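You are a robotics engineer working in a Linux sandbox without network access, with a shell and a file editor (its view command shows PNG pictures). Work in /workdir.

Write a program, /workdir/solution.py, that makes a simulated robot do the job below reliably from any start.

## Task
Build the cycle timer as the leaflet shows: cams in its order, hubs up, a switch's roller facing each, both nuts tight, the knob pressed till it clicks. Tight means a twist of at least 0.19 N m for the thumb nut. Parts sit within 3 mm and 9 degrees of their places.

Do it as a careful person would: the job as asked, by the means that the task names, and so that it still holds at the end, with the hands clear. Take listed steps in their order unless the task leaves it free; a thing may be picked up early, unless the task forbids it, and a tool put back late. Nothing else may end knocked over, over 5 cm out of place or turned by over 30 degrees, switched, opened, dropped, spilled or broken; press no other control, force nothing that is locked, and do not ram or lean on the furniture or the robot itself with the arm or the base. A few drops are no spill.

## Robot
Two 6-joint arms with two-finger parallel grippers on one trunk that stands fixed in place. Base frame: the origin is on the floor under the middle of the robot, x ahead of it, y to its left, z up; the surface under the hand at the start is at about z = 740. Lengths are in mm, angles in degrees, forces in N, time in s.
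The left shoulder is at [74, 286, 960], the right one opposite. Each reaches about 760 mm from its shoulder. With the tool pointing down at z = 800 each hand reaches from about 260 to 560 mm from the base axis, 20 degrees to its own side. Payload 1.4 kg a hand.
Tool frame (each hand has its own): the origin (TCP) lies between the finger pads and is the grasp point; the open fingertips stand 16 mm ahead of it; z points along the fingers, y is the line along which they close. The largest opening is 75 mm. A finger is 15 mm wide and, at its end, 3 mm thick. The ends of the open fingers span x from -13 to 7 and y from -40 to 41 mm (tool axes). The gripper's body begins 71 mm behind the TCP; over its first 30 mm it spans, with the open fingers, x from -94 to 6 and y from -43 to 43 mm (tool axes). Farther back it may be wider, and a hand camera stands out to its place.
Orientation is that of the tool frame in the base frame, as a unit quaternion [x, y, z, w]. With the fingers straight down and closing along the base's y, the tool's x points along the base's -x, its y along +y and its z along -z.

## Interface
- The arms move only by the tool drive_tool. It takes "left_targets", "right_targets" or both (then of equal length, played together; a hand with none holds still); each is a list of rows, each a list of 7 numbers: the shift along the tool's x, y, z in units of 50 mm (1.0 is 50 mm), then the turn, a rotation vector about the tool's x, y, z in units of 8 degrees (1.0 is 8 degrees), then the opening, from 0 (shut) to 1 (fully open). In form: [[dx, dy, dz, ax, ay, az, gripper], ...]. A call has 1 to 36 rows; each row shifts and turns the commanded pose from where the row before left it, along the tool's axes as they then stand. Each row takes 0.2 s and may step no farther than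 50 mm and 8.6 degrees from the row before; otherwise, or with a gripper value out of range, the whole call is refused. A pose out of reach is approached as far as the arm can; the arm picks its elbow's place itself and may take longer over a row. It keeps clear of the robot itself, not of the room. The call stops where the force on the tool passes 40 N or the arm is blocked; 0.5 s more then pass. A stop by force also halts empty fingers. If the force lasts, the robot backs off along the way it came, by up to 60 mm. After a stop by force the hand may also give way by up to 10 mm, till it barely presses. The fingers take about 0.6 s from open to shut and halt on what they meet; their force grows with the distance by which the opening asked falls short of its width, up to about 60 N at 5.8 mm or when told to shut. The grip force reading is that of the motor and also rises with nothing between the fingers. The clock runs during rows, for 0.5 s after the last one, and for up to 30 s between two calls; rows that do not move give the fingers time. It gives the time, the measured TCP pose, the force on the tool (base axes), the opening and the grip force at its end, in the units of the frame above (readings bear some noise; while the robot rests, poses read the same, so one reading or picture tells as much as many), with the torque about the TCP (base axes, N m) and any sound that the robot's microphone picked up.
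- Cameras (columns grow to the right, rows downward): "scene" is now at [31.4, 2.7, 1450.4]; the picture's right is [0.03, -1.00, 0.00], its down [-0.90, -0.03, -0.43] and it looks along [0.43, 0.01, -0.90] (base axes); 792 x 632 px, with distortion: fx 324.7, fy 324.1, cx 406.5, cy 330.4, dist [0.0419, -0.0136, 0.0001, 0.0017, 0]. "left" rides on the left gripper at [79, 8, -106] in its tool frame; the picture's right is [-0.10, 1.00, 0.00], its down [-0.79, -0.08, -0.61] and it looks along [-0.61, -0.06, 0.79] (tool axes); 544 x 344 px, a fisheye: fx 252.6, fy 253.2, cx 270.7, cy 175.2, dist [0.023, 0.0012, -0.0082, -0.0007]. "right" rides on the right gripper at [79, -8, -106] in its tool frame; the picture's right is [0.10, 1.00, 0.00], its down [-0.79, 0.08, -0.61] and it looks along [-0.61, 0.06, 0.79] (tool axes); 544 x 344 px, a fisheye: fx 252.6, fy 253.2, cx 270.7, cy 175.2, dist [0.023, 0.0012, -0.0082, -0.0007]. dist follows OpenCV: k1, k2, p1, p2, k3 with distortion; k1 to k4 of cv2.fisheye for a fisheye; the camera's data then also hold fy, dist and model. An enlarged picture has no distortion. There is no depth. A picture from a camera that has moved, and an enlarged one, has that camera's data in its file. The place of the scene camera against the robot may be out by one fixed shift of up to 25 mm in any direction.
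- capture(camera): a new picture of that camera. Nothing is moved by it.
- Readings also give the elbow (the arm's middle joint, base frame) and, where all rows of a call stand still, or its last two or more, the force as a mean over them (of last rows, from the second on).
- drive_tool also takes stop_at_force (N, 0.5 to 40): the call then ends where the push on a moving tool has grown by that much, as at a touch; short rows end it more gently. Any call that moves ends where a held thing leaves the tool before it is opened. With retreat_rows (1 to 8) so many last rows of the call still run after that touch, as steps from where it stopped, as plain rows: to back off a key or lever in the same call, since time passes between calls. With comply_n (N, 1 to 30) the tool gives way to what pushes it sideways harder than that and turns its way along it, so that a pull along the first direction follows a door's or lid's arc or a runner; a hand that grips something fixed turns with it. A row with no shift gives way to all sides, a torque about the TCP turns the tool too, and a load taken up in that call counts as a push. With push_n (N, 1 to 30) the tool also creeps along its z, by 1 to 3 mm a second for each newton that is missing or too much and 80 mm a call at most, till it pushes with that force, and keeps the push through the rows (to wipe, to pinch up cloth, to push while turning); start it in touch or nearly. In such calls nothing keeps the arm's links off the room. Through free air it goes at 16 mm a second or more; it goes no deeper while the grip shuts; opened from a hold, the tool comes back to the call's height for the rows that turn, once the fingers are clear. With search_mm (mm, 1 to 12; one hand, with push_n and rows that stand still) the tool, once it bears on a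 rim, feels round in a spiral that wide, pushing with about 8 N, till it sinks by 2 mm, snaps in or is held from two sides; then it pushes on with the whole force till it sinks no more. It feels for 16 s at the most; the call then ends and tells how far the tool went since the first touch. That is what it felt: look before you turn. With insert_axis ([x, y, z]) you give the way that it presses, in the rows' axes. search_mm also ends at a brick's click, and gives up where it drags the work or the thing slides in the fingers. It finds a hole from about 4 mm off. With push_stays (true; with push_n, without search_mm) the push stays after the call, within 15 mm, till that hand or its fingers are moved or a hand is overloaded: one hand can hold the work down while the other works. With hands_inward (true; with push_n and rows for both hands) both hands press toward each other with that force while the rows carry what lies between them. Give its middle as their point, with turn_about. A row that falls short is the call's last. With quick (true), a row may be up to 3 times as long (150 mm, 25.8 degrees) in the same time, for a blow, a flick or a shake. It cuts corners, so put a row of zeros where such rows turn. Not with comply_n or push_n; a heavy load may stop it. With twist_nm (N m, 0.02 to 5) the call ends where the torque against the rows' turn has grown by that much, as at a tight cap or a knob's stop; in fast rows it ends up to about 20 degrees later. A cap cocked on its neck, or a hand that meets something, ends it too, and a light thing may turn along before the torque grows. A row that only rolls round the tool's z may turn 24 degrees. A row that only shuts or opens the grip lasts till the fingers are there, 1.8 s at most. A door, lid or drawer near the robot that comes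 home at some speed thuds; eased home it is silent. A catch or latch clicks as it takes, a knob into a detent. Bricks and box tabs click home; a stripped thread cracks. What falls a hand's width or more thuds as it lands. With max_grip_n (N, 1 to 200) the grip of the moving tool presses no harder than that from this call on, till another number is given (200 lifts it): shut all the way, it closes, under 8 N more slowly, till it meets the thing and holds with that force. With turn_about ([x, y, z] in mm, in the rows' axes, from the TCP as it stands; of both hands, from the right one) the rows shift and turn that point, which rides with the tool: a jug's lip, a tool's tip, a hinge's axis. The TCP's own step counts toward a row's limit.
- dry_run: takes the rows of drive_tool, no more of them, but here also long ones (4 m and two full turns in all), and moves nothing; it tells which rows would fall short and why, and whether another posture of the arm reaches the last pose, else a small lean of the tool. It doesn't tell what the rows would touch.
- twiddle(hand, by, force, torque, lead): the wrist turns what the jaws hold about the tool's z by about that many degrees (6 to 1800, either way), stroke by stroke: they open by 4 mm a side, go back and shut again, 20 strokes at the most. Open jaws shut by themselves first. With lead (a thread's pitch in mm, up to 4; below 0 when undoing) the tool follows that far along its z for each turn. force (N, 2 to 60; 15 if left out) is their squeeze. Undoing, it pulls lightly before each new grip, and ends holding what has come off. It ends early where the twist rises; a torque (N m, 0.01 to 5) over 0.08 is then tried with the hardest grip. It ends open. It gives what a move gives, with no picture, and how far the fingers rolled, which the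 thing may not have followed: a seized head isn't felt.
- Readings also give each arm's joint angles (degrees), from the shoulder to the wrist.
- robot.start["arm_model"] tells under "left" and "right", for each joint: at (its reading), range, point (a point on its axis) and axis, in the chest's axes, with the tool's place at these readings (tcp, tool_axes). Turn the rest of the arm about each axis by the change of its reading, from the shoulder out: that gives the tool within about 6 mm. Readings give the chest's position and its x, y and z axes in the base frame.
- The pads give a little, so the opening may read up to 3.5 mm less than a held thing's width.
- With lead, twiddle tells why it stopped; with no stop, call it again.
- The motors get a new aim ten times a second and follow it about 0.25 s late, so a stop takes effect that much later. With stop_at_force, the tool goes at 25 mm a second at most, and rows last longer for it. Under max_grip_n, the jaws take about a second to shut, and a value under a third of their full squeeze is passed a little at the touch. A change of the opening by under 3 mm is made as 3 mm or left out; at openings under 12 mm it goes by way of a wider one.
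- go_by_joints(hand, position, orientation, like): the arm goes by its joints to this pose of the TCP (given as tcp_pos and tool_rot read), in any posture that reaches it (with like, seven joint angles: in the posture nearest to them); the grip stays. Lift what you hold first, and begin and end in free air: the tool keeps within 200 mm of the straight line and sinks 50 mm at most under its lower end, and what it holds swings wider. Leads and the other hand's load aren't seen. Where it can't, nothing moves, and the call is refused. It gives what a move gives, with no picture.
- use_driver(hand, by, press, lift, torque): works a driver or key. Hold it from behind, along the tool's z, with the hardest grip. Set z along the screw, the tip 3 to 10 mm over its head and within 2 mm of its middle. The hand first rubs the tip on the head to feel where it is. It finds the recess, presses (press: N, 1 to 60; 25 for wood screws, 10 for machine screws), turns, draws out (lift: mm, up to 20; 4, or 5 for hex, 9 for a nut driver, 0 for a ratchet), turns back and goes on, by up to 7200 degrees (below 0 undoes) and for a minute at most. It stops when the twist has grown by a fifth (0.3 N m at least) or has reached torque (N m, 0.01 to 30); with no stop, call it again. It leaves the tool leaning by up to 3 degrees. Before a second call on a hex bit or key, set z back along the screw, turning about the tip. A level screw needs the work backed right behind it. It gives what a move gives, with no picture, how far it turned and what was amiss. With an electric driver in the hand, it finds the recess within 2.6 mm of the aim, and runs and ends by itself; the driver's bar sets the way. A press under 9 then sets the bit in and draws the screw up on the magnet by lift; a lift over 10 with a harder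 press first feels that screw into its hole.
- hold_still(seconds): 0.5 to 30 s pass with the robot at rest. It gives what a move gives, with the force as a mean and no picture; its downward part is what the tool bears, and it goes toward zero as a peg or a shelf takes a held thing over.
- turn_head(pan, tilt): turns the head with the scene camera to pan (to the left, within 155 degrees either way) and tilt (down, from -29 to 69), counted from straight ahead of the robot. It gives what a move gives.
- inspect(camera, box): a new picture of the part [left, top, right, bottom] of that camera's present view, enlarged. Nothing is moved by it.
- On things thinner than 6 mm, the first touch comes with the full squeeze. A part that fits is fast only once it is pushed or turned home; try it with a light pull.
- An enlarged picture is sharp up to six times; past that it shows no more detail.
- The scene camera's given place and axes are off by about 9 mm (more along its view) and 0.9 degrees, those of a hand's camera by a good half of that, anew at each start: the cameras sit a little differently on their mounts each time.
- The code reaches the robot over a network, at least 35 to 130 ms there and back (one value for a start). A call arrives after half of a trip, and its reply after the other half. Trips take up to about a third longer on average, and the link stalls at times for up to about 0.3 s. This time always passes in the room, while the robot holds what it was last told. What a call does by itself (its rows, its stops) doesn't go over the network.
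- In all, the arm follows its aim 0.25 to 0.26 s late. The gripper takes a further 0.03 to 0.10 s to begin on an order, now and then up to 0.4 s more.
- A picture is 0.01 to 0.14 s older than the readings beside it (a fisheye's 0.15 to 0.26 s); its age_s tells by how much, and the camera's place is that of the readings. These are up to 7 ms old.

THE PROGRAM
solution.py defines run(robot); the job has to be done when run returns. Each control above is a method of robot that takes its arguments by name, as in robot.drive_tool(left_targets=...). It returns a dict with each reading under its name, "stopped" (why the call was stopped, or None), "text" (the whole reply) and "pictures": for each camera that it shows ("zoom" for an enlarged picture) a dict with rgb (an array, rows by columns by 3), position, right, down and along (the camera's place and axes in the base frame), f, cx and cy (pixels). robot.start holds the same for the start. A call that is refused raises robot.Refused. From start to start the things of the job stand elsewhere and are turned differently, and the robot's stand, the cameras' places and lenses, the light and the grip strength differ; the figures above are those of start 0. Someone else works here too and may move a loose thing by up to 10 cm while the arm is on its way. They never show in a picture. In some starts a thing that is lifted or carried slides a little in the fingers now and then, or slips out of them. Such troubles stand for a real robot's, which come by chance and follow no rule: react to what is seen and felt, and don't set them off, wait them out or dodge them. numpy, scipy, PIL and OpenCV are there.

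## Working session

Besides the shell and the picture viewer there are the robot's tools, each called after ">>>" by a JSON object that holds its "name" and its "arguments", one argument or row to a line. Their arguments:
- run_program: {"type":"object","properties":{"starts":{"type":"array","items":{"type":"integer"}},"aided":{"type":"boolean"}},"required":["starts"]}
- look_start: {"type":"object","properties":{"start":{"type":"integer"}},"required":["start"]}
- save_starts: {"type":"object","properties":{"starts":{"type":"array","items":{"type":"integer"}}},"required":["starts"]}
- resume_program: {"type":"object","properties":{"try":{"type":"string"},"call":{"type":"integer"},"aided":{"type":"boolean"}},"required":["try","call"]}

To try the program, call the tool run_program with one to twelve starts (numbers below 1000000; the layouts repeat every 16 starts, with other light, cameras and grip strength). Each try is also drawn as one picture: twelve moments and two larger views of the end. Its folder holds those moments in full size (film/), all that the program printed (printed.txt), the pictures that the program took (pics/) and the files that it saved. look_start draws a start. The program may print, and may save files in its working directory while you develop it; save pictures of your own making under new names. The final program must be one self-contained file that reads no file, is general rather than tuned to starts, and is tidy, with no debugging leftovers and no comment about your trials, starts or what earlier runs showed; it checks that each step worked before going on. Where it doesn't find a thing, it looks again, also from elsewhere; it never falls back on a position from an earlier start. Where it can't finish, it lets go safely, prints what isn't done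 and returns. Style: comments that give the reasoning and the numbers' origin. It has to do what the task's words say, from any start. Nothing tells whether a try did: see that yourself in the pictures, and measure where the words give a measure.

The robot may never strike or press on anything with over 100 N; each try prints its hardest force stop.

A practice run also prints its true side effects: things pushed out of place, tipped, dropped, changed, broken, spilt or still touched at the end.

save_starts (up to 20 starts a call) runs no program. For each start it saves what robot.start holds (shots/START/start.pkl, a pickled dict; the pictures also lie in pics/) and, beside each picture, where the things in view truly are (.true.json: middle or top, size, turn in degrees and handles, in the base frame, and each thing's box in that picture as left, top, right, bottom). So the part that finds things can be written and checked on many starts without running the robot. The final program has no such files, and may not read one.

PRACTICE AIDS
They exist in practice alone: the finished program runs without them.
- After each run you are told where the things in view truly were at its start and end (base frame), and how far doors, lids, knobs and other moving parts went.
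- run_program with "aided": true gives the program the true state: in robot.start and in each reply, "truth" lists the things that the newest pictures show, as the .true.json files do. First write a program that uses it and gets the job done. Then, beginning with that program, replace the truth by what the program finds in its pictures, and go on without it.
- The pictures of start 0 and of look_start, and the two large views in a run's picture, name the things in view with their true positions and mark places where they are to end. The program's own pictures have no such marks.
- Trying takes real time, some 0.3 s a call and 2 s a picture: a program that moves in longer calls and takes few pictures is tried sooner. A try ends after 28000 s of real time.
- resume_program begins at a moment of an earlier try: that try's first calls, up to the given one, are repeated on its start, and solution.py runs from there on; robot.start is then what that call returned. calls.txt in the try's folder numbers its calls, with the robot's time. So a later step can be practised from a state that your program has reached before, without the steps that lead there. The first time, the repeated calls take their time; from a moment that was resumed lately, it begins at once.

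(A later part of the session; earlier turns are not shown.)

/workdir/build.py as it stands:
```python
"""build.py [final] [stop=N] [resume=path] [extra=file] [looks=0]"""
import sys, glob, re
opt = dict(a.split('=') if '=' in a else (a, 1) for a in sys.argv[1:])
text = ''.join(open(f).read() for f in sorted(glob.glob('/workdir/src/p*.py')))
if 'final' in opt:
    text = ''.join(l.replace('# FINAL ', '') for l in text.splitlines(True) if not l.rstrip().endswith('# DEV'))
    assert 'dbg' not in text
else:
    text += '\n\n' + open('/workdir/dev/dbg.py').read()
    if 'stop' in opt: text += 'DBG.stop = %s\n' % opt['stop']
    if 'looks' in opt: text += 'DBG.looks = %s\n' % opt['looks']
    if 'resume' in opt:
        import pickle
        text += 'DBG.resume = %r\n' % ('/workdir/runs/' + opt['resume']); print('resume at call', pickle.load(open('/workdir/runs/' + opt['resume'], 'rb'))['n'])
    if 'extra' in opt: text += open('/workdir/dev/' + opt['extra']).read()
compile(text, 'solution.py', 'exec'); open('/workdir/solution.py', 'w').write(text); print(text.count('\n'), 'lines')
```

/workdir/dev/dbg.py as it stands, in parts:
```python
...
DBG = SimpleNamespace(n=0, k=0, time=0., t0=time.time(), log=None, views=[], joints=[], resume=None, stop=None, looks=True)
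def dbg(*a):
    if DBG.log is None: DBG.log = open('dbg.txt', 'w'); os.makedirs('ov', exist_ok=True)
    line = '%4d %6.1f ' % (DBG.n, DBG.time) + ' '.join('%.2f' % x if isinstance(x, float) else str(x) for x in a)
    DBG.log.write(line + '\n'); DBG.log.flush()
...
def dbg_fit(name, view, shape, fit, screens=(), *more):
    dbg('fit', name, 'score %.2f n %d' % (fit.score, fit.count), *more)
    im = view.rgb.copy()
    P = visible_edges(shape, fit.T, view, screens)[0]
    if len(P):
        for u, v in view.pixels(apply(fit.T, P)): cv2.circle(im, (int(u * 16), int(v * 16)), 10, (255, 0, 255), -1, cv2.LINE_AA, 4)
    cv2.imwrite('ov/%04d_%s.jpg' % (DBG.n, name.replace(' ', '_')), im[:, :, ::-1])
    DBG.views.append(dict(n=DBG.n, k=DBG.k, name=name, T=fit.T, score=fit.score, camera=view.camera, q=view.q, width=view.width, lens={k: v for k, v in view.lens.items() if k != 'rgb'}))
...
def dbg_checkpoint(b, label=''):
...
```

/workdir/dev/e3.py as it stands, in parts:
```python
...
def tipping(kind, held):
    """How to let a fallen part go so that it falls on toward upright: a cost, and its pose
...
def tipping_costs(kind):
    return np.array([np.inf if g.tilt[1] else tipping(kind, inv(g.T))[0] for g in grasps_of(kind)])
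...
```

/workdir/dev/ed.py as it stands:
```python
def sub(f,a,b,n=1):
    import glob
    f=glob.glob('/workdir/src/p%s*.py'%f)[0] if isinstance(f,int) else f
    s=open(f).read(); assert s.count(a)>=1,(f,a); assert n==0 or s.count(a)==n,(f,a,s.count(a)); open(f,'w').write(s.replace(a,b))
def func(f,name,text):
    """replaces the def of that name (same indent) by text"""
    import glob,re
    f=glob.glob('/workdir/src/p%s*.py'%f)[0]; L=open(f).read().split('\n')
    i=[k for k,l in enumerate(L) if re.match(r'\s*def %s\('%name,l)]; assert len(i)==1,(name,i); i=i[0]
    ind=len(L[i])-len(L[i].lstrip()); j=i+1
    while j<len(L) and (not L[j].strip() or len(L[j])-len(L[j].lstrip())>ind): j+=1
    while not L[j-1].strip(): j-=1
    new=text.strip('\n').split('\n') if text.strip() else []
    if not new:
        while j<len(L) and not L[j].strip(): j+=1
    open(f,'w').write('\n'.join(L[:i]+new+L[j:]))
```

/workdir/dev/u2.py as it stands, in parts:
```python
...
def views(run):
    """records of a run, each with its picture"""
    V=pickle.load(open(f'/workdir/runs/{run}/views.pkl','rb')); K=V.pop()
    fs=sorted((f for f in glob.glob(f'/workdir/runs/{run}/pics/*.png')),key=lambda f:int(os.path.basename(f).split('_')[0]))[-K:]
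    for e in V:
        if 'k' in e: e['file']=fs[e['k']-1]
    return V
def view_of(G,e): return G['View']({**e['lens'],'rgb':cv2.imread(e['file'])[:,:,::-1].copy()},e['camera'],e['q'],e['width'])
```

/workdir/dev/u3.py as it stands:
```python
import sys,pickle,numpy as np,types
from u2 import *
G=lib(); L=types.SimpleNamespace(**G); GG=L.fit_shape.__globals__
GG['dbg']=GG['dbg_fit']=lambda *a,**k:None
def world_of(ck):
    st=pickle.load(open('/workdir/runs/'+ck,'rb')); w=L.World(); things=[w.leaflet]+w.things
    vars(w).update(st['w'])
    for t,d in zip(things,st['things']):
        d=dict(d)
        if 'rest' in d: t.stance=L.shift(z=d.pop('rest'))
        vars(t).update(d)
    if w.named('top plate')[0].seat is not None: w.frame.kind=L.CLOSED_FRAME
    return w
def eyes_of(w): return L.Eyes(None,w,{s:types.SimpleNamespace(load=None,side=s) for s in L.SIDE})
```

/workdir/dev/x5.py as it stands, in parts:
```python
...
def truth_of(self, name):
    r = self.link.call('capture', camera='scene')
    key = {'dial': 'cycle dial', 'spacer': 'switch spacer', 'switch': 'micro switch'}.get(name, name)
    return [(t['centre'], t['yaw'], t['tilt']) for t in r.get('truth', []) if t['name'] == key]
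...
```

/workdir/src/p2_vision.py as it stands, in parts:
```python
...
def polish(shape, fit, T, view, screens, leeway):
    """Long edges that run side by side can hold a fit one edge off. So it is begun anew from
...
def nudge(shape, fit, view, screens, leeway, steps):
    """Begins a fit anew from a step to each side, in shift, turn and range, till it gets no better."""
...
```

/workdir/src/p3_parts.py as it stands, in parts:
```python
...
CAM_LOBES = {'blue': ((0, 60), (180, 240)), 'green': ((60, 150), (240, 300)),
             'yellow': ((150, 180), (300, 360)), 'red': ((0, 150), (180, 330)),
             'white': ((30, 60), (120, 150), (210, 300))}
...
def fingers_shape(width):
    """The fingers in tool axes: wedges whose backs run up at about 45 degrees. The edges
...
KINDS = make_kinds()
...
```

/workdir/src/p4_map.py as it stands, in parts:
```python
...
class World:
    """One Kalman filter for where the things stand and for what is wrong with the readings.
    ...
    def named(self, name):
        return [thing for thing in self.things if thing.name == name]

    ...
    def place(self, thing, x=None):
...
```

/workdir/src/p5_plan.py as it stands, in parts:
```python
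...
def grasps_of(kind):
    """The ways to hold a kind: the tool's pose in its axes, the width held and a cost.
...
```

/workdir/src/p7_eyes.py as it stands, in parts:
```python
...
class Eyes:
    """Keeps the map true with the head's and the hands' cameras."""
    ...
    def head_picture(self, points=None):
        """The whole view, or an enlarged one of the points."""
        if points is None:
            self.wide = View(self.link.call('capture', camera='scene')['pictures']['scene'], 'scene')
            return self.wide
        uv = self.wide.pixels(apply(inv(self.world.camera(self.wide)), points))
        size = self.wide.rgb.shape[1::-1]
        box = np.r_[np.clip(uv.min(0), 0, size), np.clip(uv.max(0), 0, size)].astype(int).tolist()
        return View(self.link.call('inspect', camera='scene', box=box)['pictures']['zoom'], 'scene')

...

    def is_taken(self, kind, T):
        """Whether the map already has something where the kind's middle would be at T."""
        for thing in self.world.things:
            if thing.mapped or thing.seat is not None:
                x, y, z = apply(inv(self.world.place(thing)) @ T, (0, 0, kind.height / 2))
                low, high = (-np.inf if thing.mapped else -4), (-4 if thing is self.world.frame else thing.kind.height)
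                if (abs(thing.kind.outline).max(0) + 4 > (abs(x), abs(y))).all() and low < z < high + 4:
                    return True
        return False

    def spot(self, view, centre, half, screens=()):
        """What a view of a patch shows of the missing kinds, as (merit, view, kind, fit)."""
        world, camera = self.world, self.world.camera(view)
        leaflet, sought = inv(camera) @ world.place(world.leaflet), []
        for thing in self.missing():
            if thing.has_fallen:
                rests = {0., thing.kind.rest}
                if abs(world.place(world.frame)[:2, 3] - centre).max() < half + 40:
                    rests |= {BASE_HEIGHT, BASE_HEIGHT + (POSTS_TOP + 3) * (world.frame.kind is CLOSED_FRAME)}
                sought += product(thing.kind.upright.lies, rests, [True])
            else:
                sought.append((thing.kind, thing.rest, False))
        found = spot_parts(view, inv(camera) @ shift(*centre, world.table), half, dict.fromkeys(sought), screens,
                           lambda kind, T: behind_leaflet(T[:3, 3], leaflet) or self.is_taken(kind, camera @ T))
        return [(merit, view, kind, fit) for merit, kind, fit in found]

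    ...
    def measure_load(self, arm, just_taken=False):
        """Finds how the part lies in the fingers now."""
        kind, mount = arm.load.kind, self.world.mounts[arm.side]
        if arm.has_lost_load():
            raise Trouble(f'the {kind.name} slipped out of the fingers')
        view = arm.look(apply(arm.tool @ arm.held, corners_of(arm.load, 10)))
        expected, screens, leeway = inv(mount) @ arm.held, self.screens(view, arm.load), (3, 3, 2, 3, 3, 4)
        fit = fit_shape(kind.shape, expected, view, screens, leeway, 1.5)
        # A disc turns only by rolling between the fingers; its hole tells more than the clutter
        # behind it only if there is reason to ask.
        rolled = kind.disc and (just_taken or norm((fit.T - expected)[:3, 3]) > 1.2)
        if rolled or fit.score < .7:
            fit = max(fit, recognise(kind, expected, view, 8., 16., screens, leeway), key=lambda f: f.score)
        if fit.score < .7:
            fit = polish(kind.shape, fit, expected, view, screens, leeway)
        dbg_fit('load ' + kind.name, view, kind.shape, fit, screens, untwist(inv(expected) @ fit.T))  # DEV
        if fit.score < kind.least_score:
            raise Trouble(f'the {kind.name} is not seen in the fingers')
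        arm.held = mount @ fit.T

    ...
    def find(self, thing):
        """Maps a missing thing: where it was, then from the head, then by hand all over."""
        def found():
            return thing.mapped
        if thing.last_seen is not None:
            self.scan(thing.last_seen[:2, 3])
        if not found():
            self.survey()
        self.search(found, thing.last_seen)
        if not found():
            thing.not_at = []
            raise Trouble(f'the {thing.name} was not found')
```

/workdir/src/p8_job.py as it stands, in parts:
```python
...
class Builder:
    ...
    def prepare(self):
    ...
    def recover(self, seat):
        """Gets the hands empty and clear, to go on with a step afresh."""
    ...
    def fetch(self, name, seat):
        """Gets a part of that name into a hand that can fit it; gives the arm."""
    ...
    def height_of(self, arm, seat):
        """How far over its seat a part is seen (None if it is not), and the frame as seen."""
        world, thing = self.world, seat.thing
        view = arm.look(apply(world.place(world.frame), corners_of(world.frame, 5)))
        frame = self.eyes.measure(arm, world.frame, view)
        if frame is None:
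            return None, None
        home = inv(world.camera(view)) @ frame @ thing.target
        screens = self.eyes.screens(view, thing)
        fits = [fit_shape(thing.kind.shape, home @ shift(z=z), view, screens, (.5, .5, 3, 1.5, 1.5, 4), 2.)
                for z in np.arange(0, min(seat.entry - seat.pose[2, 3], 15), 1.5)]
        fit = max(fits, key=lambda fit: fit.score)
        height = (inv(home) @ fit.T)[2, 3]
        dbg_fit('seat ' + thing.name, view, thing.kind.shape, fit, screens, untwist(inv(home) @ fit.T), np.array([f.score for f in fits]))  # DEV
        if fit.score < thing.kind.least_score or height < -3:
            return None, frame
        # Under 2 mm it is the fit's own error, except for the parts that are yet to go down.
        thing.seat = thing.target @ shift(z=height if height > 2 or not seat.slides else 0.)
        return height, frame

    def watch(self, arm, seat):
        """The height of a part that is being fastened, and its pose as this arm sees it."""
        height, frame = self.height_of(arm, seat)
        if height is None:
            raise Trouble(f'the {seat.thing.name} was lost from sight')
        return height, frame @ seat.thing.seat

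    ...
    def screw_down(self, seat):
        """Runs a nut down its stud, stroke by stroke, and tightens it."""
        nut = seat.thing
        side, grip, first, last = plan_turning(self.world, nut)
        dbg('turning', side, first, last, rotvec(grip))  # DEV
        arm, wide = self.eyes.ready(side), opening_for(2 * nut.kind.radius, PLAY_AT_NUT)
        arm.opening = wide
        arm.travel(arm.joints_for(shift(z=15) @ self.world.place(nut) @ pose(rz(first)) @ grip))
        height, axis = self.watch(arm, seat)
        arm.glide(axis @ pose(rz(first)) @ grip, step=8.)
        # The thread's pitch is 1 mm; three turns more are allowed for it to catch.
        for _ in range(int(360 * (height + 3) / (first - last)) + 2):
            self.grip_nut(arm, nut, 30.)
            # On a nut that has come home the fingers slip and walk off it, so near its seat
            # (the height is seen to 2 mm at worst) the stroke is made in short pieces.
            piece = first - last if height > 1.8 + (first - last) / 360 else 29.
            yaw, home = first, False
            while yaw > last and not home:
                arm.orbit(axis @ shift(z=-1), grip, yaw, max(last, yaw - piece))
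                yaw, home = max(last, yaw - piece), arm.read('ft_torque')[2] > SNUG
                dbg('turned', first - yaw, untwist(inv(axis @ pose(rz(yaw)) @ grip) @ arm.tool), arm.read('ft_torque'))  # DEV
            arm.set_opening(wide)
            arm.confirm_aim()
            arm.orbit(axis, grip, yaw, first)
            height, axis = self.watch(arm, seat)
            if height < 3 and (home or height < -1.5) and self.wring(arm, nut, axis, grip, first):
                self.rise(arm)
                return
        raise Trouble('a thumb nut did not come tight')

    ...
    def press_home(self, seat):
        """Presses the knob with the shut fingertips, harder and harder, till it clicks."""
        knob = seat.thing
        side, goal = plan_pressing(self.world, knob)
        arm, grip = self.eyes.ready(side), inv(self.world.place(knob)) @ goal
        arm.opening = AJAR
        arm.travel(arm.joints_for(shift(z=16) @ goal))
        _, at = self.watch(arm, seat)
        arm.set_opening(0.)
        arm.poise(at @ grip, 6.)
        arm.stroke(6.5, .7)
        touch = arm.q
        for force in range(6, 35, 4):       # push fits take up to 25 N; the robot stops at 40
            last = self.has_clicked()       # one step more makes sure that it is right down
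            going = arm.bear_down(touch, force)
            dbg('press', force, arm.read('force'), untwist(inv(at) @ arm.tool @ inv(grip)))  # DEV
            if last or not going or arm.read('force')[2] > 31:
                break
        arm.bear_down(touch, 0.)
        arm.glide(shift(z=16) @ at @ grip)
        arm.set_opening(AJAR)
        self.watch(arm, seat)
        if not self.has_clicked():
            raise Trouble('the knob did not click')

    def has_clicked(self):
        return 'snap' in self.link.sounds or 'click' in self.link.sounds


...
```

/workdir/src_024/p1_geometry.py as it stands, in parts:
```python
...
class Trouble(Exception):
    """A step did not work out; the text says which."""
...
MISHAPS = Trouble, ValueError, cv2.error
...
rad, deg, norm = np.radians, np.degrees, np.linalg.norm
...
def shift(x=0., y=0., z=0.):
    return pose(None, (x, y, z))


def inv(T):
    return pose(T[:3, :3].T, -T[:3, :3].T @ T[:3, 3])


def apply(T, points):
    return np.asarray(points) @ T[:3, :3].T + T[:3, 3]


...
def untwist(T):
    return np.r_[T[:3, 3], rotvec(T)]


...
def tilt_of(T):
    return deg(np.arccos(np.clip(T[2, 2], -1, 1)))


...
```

View /workdir/pics/a.png

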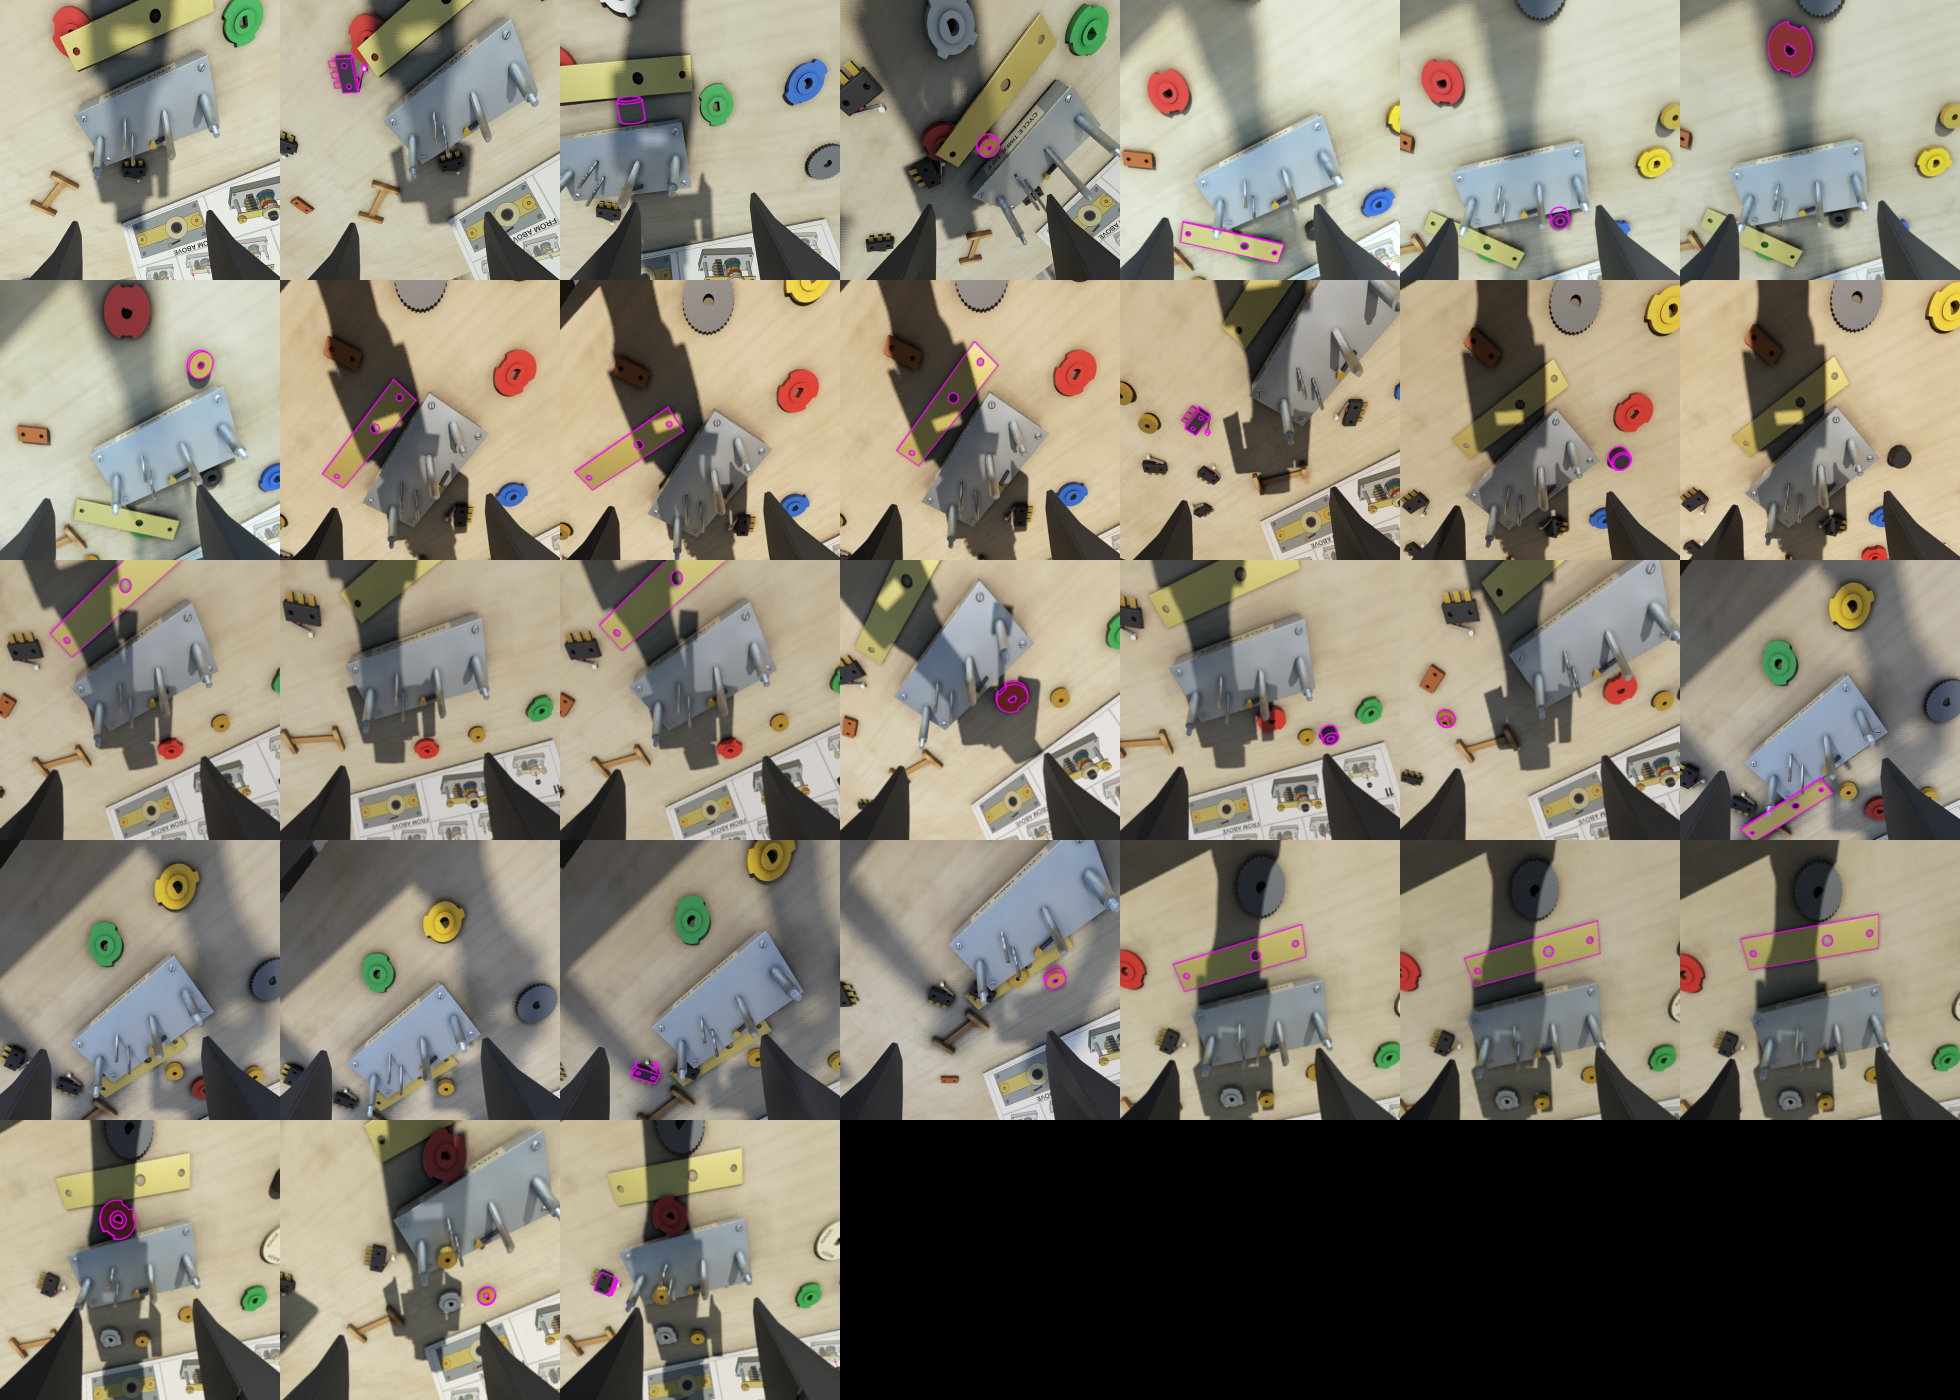

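```bash
cd /workdir/dev; cat > e4.py <<'E'
from ed import *
func(7,'is_taken','''    def is_ruled_out(self, kind, T):
        """Whether a part at T would hang in the air, or lie where the map already has one."""
        world = self.world
        for thing in world.things:
            if thing.mapped or thing.seat is not None:
                x, y, z = apply(inv(world.place(thing)) @ T, (0, 0, kind.height / 2))
                over = (abs(thing.kind.outline).max(0) + 4 > (abs(x), abs(y))).all()
                if thing is world.frame:
                    if over != (T[2, 3] > world.table + 22) and not (kind.rest and not over):
                        return True
                elif over and (-np.inf if thing.mapped else -4) < z < thing.kind.height + 4:
                    return True
        return False
''')
sub(7,'self.is_taken(','self.is_ruled_out(',0)
sub(7,'''        if fit.score < .7:
            fit = polish(kind.shape, fit, expected, view, screens, leeway)
        dbg_fit('load''','''        if fit.score < .7:
            fit = polish(kind.shape, fit, expected, view, screens, leeway)
        if fit.score < .5:
            fit = nudge(kind.shape, fit, view, screens, (3, 3, 10, 3, 3, 4), (1.2, 1.2, 1.5, 4, 4, 3))
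        dbg_fit('load''')
sub(8,'''        fit = max(fits, key=lambda fit: fit.score)
        height = (inv''','''        fit = max(fits, key=lambda fit: fit.score)
        if .2 < fit.score < .55:
            fit = nudge(thing.kind.shape, fit, view, screens, (.5, .5, 3, 1.5, 1.5, 4), (.8, .8, 1, 1, 1, 2))
        height = (inv''')
sub(8,'''        self.watch(arm, seat)
        if not self.has_clicked():
            raise Trouble('the knob did not click')''','''        if not self.has_clicked():
            raise Trouble('the knob did not click')''')
E
python3 e4.py; cat > t51.py <<'E'
from u3 import *
for run,n,name in (('024_start55',543,'thumb nut'),('024_start50',917,'knob'),('024_start55',498,'top plate'),('024_start62',958,'knob'),('024_start62',976,'knob'),('024_start63',718,'thumb nut'),('024_start63',711,'thumb nut')):
    e=[e for e in views(run) if e['n']==n and name in e['name']][0]; v=view_of(G,e); k=L.KINDS[name]; w=world_of(run+'/ck12.pkl')
    sc=[(L.fingers_shape(round(v.width)),L.inv(w.mounts[v.camera]),1.5)]
    f=types.SimpleNamespace(T=e['T'],score=e['score'])
    if 'load' in e['name']: g=L.nudge(k.shape,f,v,sc,(3,3,10,3,3,4),(1.2,1.2,1.5,4,4,3))
    else: g=L.nudge(k.shape,f,v,sc,(.5,.5,3,1.5,1.5,4),(.8,.8,1,1,1,2))
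    print(e['name'],'%.2f %.2f'%(f.score,g.score),L.untwist(L.inv(f.T)@g.T))
for k in L.KINDS.values():
    for l in k.lies[1:]:
        c=L.tipping_costs(l); gs=L.grasps_of(l); i=np.argmin(c+[g.cost for g in gs]); co,st=L.tipping(l,L.inv(gs[i].T))
        print(k.name,round(L.tilt_of(l.lie)),'h %.1f'%l.height,gs[i].tilt,gs[i].yaw,'cost %.0f'%co,'tilt %.0f'%L.tilt_of(st@l.lie),'drop %.0f'%L.apply(st@l.lie,k.shape.points)[:,2].min(),sorted({(g.tilt[0],round(x)) for g,x in zip(gs,c) if np.isfinite(x) and g.yaw==gs[i].yaw}))
E
python3 t51.py
```

```text
load thumb nut 0.27 0.65 [ -0.8   -6.21 -12.06   2.07  -0.12   0.18]
load knob 0.33 0.70 [ 0.38  0.41  1.43 -4.14 -4.7   2.92]
load top plate 0.35 0.35 [0. 0. 0. 0. 0. 0.]
seat knob 0.37 0.67 [ 0.16  0.91  0.72 -0.42 -0.23  0.07]
seat knob 0.27 0.70 [ 0.79  1.04  0.94 -0.75 -0.18  0.05]
seat thumb nut 0.16 0.16 [0. 0. 0. 0. 0. 0.]
load thumb nut 0.42 0.42 [0. 0. 0. 0. 0. 0.]
blue cam 180 h 11.0 (44, 0) 135 cost 120 tilt 67 drop 53 [(-33, 175), (30, 164), (38, 139), (44, 120)]
green cam 180 h 11.0 (44, 0) 60 cost 120 tilt 67 drop 53 [(-33, 175), (30, 164), (38, 139), (44, 120)]
yellow cam 180 h 11.0 (44, 0) 210 cost 120 tilt 67 drop 53 [(-33, 175), (30, 164), (38, 139), (44, 120)]
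red cam 180 h 11.0 (44, 0) 75 cost 120 tilt 67 drop 53 [(-33, 175), (30, 164), (38, 139), (44, 120)]
white cam 180 h 11.0 (44, 0) 270 cost 120 tilt 67 drop 53 [(-33, 181), (30, 164), (38, 139), (44, 120)]
ratchet wheel 180 h 8.0 (44, 0) 0 cost 115 tilt 67 drop 51 [(-33, 168), (30, 160), (38, 134), (44, 115)]
dial 180 h 8.0 (44, 0) 90 cost 113 tilt 67 drop 50 [(-33, 165), (30, 158), (38, 132), (44, 113)]
spacer 90 h 17.8 (20, 0) 180 cost 8 tilt 40 drop 0 [(-33, 174), (-28, 157), (-20, 128), (-10, 97), (0, 65), (10, 17), (20, 8), (30, 8), (38, 7), (44, 7)]
switch 180 h 11.0 (44, 0) 0 cost 119 tilt 67 drop 53 [(-33, 187), (30, 162), (38, 138), (44, 119)]
thumb nut 52 h 25.6 (10, 0) 180 cost 2 tilt 9 drop 0 [(-33, 142), (-28, 132), (-20, 104), (-10, 73), (0, 29), (10, 2), (20, 0), (30, 0), (38, 0), (44, 0)]
thumb nut 90 h 24.6 (38, 0) 180 cost 4 tilt 19 drop 0 [(-10, 157), (0, 124), (10, 93), (20, 50), (30, 16), (38, 4), (44, 3)]
thumb nut 180 h 17.0 (-28, 0) 0 cost 21 tilt 107 drop 0 [(-33, 20), (-28, 21), (-20, 48), (-10, 95), (0, 152), (10, 121), (20, 75), (30, 39), (38, 21), (44, 20)]
knob 90 h 25.3 (30, 0) 180 cost 5 tilt 24 drop 0 [(-20, 157), (-10, 132), (0, 104), (10, 61), (20, 27), (30, 5), (38, 4), (44, 3)]
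knob 180 h 20.4 (-28, 0) 0 cost 22 tilt 110 drop 0 [(-33, 21), (-28, 22), (-20, 56), (-10, 102), (0, 149), (10, 119), (20, 76), (30, 41), (38, 21), (44, 20)]
```

```bash
cd /workdir/dev; cat > x6.py <<'E'
RNG = np.random.default_rng()
class Tipped(Exception): pass
KEY = {'dial': 'cycle dial', 'spacer': 'switch spacer', 'switch': 'micro switch'}
_call = dbg_call
def dbg_call(control, arguments, reply):
    _call(control, arguments, reply)
    if reply.get('pictures'): DBG.truth = reply.get('truth', [])
_mf = Eyes.measure_fallen
def measure_fallen(self, arm, thing):
    at = self.world.place(thing)[:2, 3]; seen = _mf(self, arm, thing)
    dbg('JUDGED', thing.name, None if seen is None else 'lie %.0f rest %.0f lean %.0f' % (tilt_of(thing.kind.lie), thing.rest, tilt_of(thing.stance)), at.round(),
        'TRUTH', [(t['centre'], t['tilt']) for t in DBG.truth if t['name'] == KEY.get(thing.name, thing.name) and norm(np.array(t['centre'][:2]) - at) < 60])
    return seen
Eyes.measure_fallen = measure_fallen
def upset(self, thing, seat, balance):
    k = thing.kind; f = k.upright.lies[-1]; p = copy(k)
    p.upright = SimpleNamespace(shape=SimpleNamespace(points=apply(f.lie, k.upright.shape.points)), lies=[p])
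    p.lie, p.balance, thing.kind = k.lie @ inv(f.lie), balance, p
    def put_down(arm, spot=None):
        Builder.put_down(self, arm, spot)
        if not thing.mapped: raise Tipped
    self.put_down = put_down
    try: self.fetch(thing.name, seat)
    except Tipped: pass
    finally:
        del self.put_down; thing.kind = k
def build(self):
    self.prepare(); dbg_checkpoint(self)
    seats = dict(self.steps[::-1]); w = self.world
    names = [RNG.choice([c + ' cam' for c in CAM_LOBES] + ['white cam', 'switch', 'switch', 'switch']), RNG.choice(['thumb nut', 'knob']), RNG.choice(['ratchet wheel', 'ratchet wheel', 'dial', 'dial', 'spacer'])]
    for name in names:
        c = [t for t in World.named(w, name) if t.mapped]
        if not c or DBG.time > 480: continue
        thing = min(c, key=lambda t: norm(w.place(t)[:2, 3] - (330, 200))); w.named = lambda n: [thing]; seat = seats[name]
        try:
            dbg('UPSET', name); upset(self, thing, seat, thing.kind.lies[-1].balance)
            if name in ('thumb nut', 'knob') and RNG.random() < .7:
                self.eyes.find(thing); dbg('UPSET again', tilt_of(thing.kind.lie)); upset(self, thing, seat, 25)
        except MISHAPS as t:
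            dbg('TROUBLE', t, '' if isinstance(t, Trouble) else traceback.format_exc()[-500:]); self.recover(seat)
        for attempt in range(2):
            try:
                dbg('RECOVER', name); arm = self.fetch(name, seat); dbg('RECOVERED', name); self.put_down(arm); break
            except MISHAPS as t:
                dbg('TROUBLE', t, '' if isinstance(t, Trouble) else traceback.format_exc()[-500:]); dbg_checkpoint(self, '_%d' % DBG.n); self.recover(seat)
                if 'not found' in str(t): thing.seat = shift(z=-500); break
                if DBG.time > 600: break
    self.steps = []
Builder.build = build
E
cd ..; python3 build.py looks=0 extra=x6.py
```

```text
2728 lines
```

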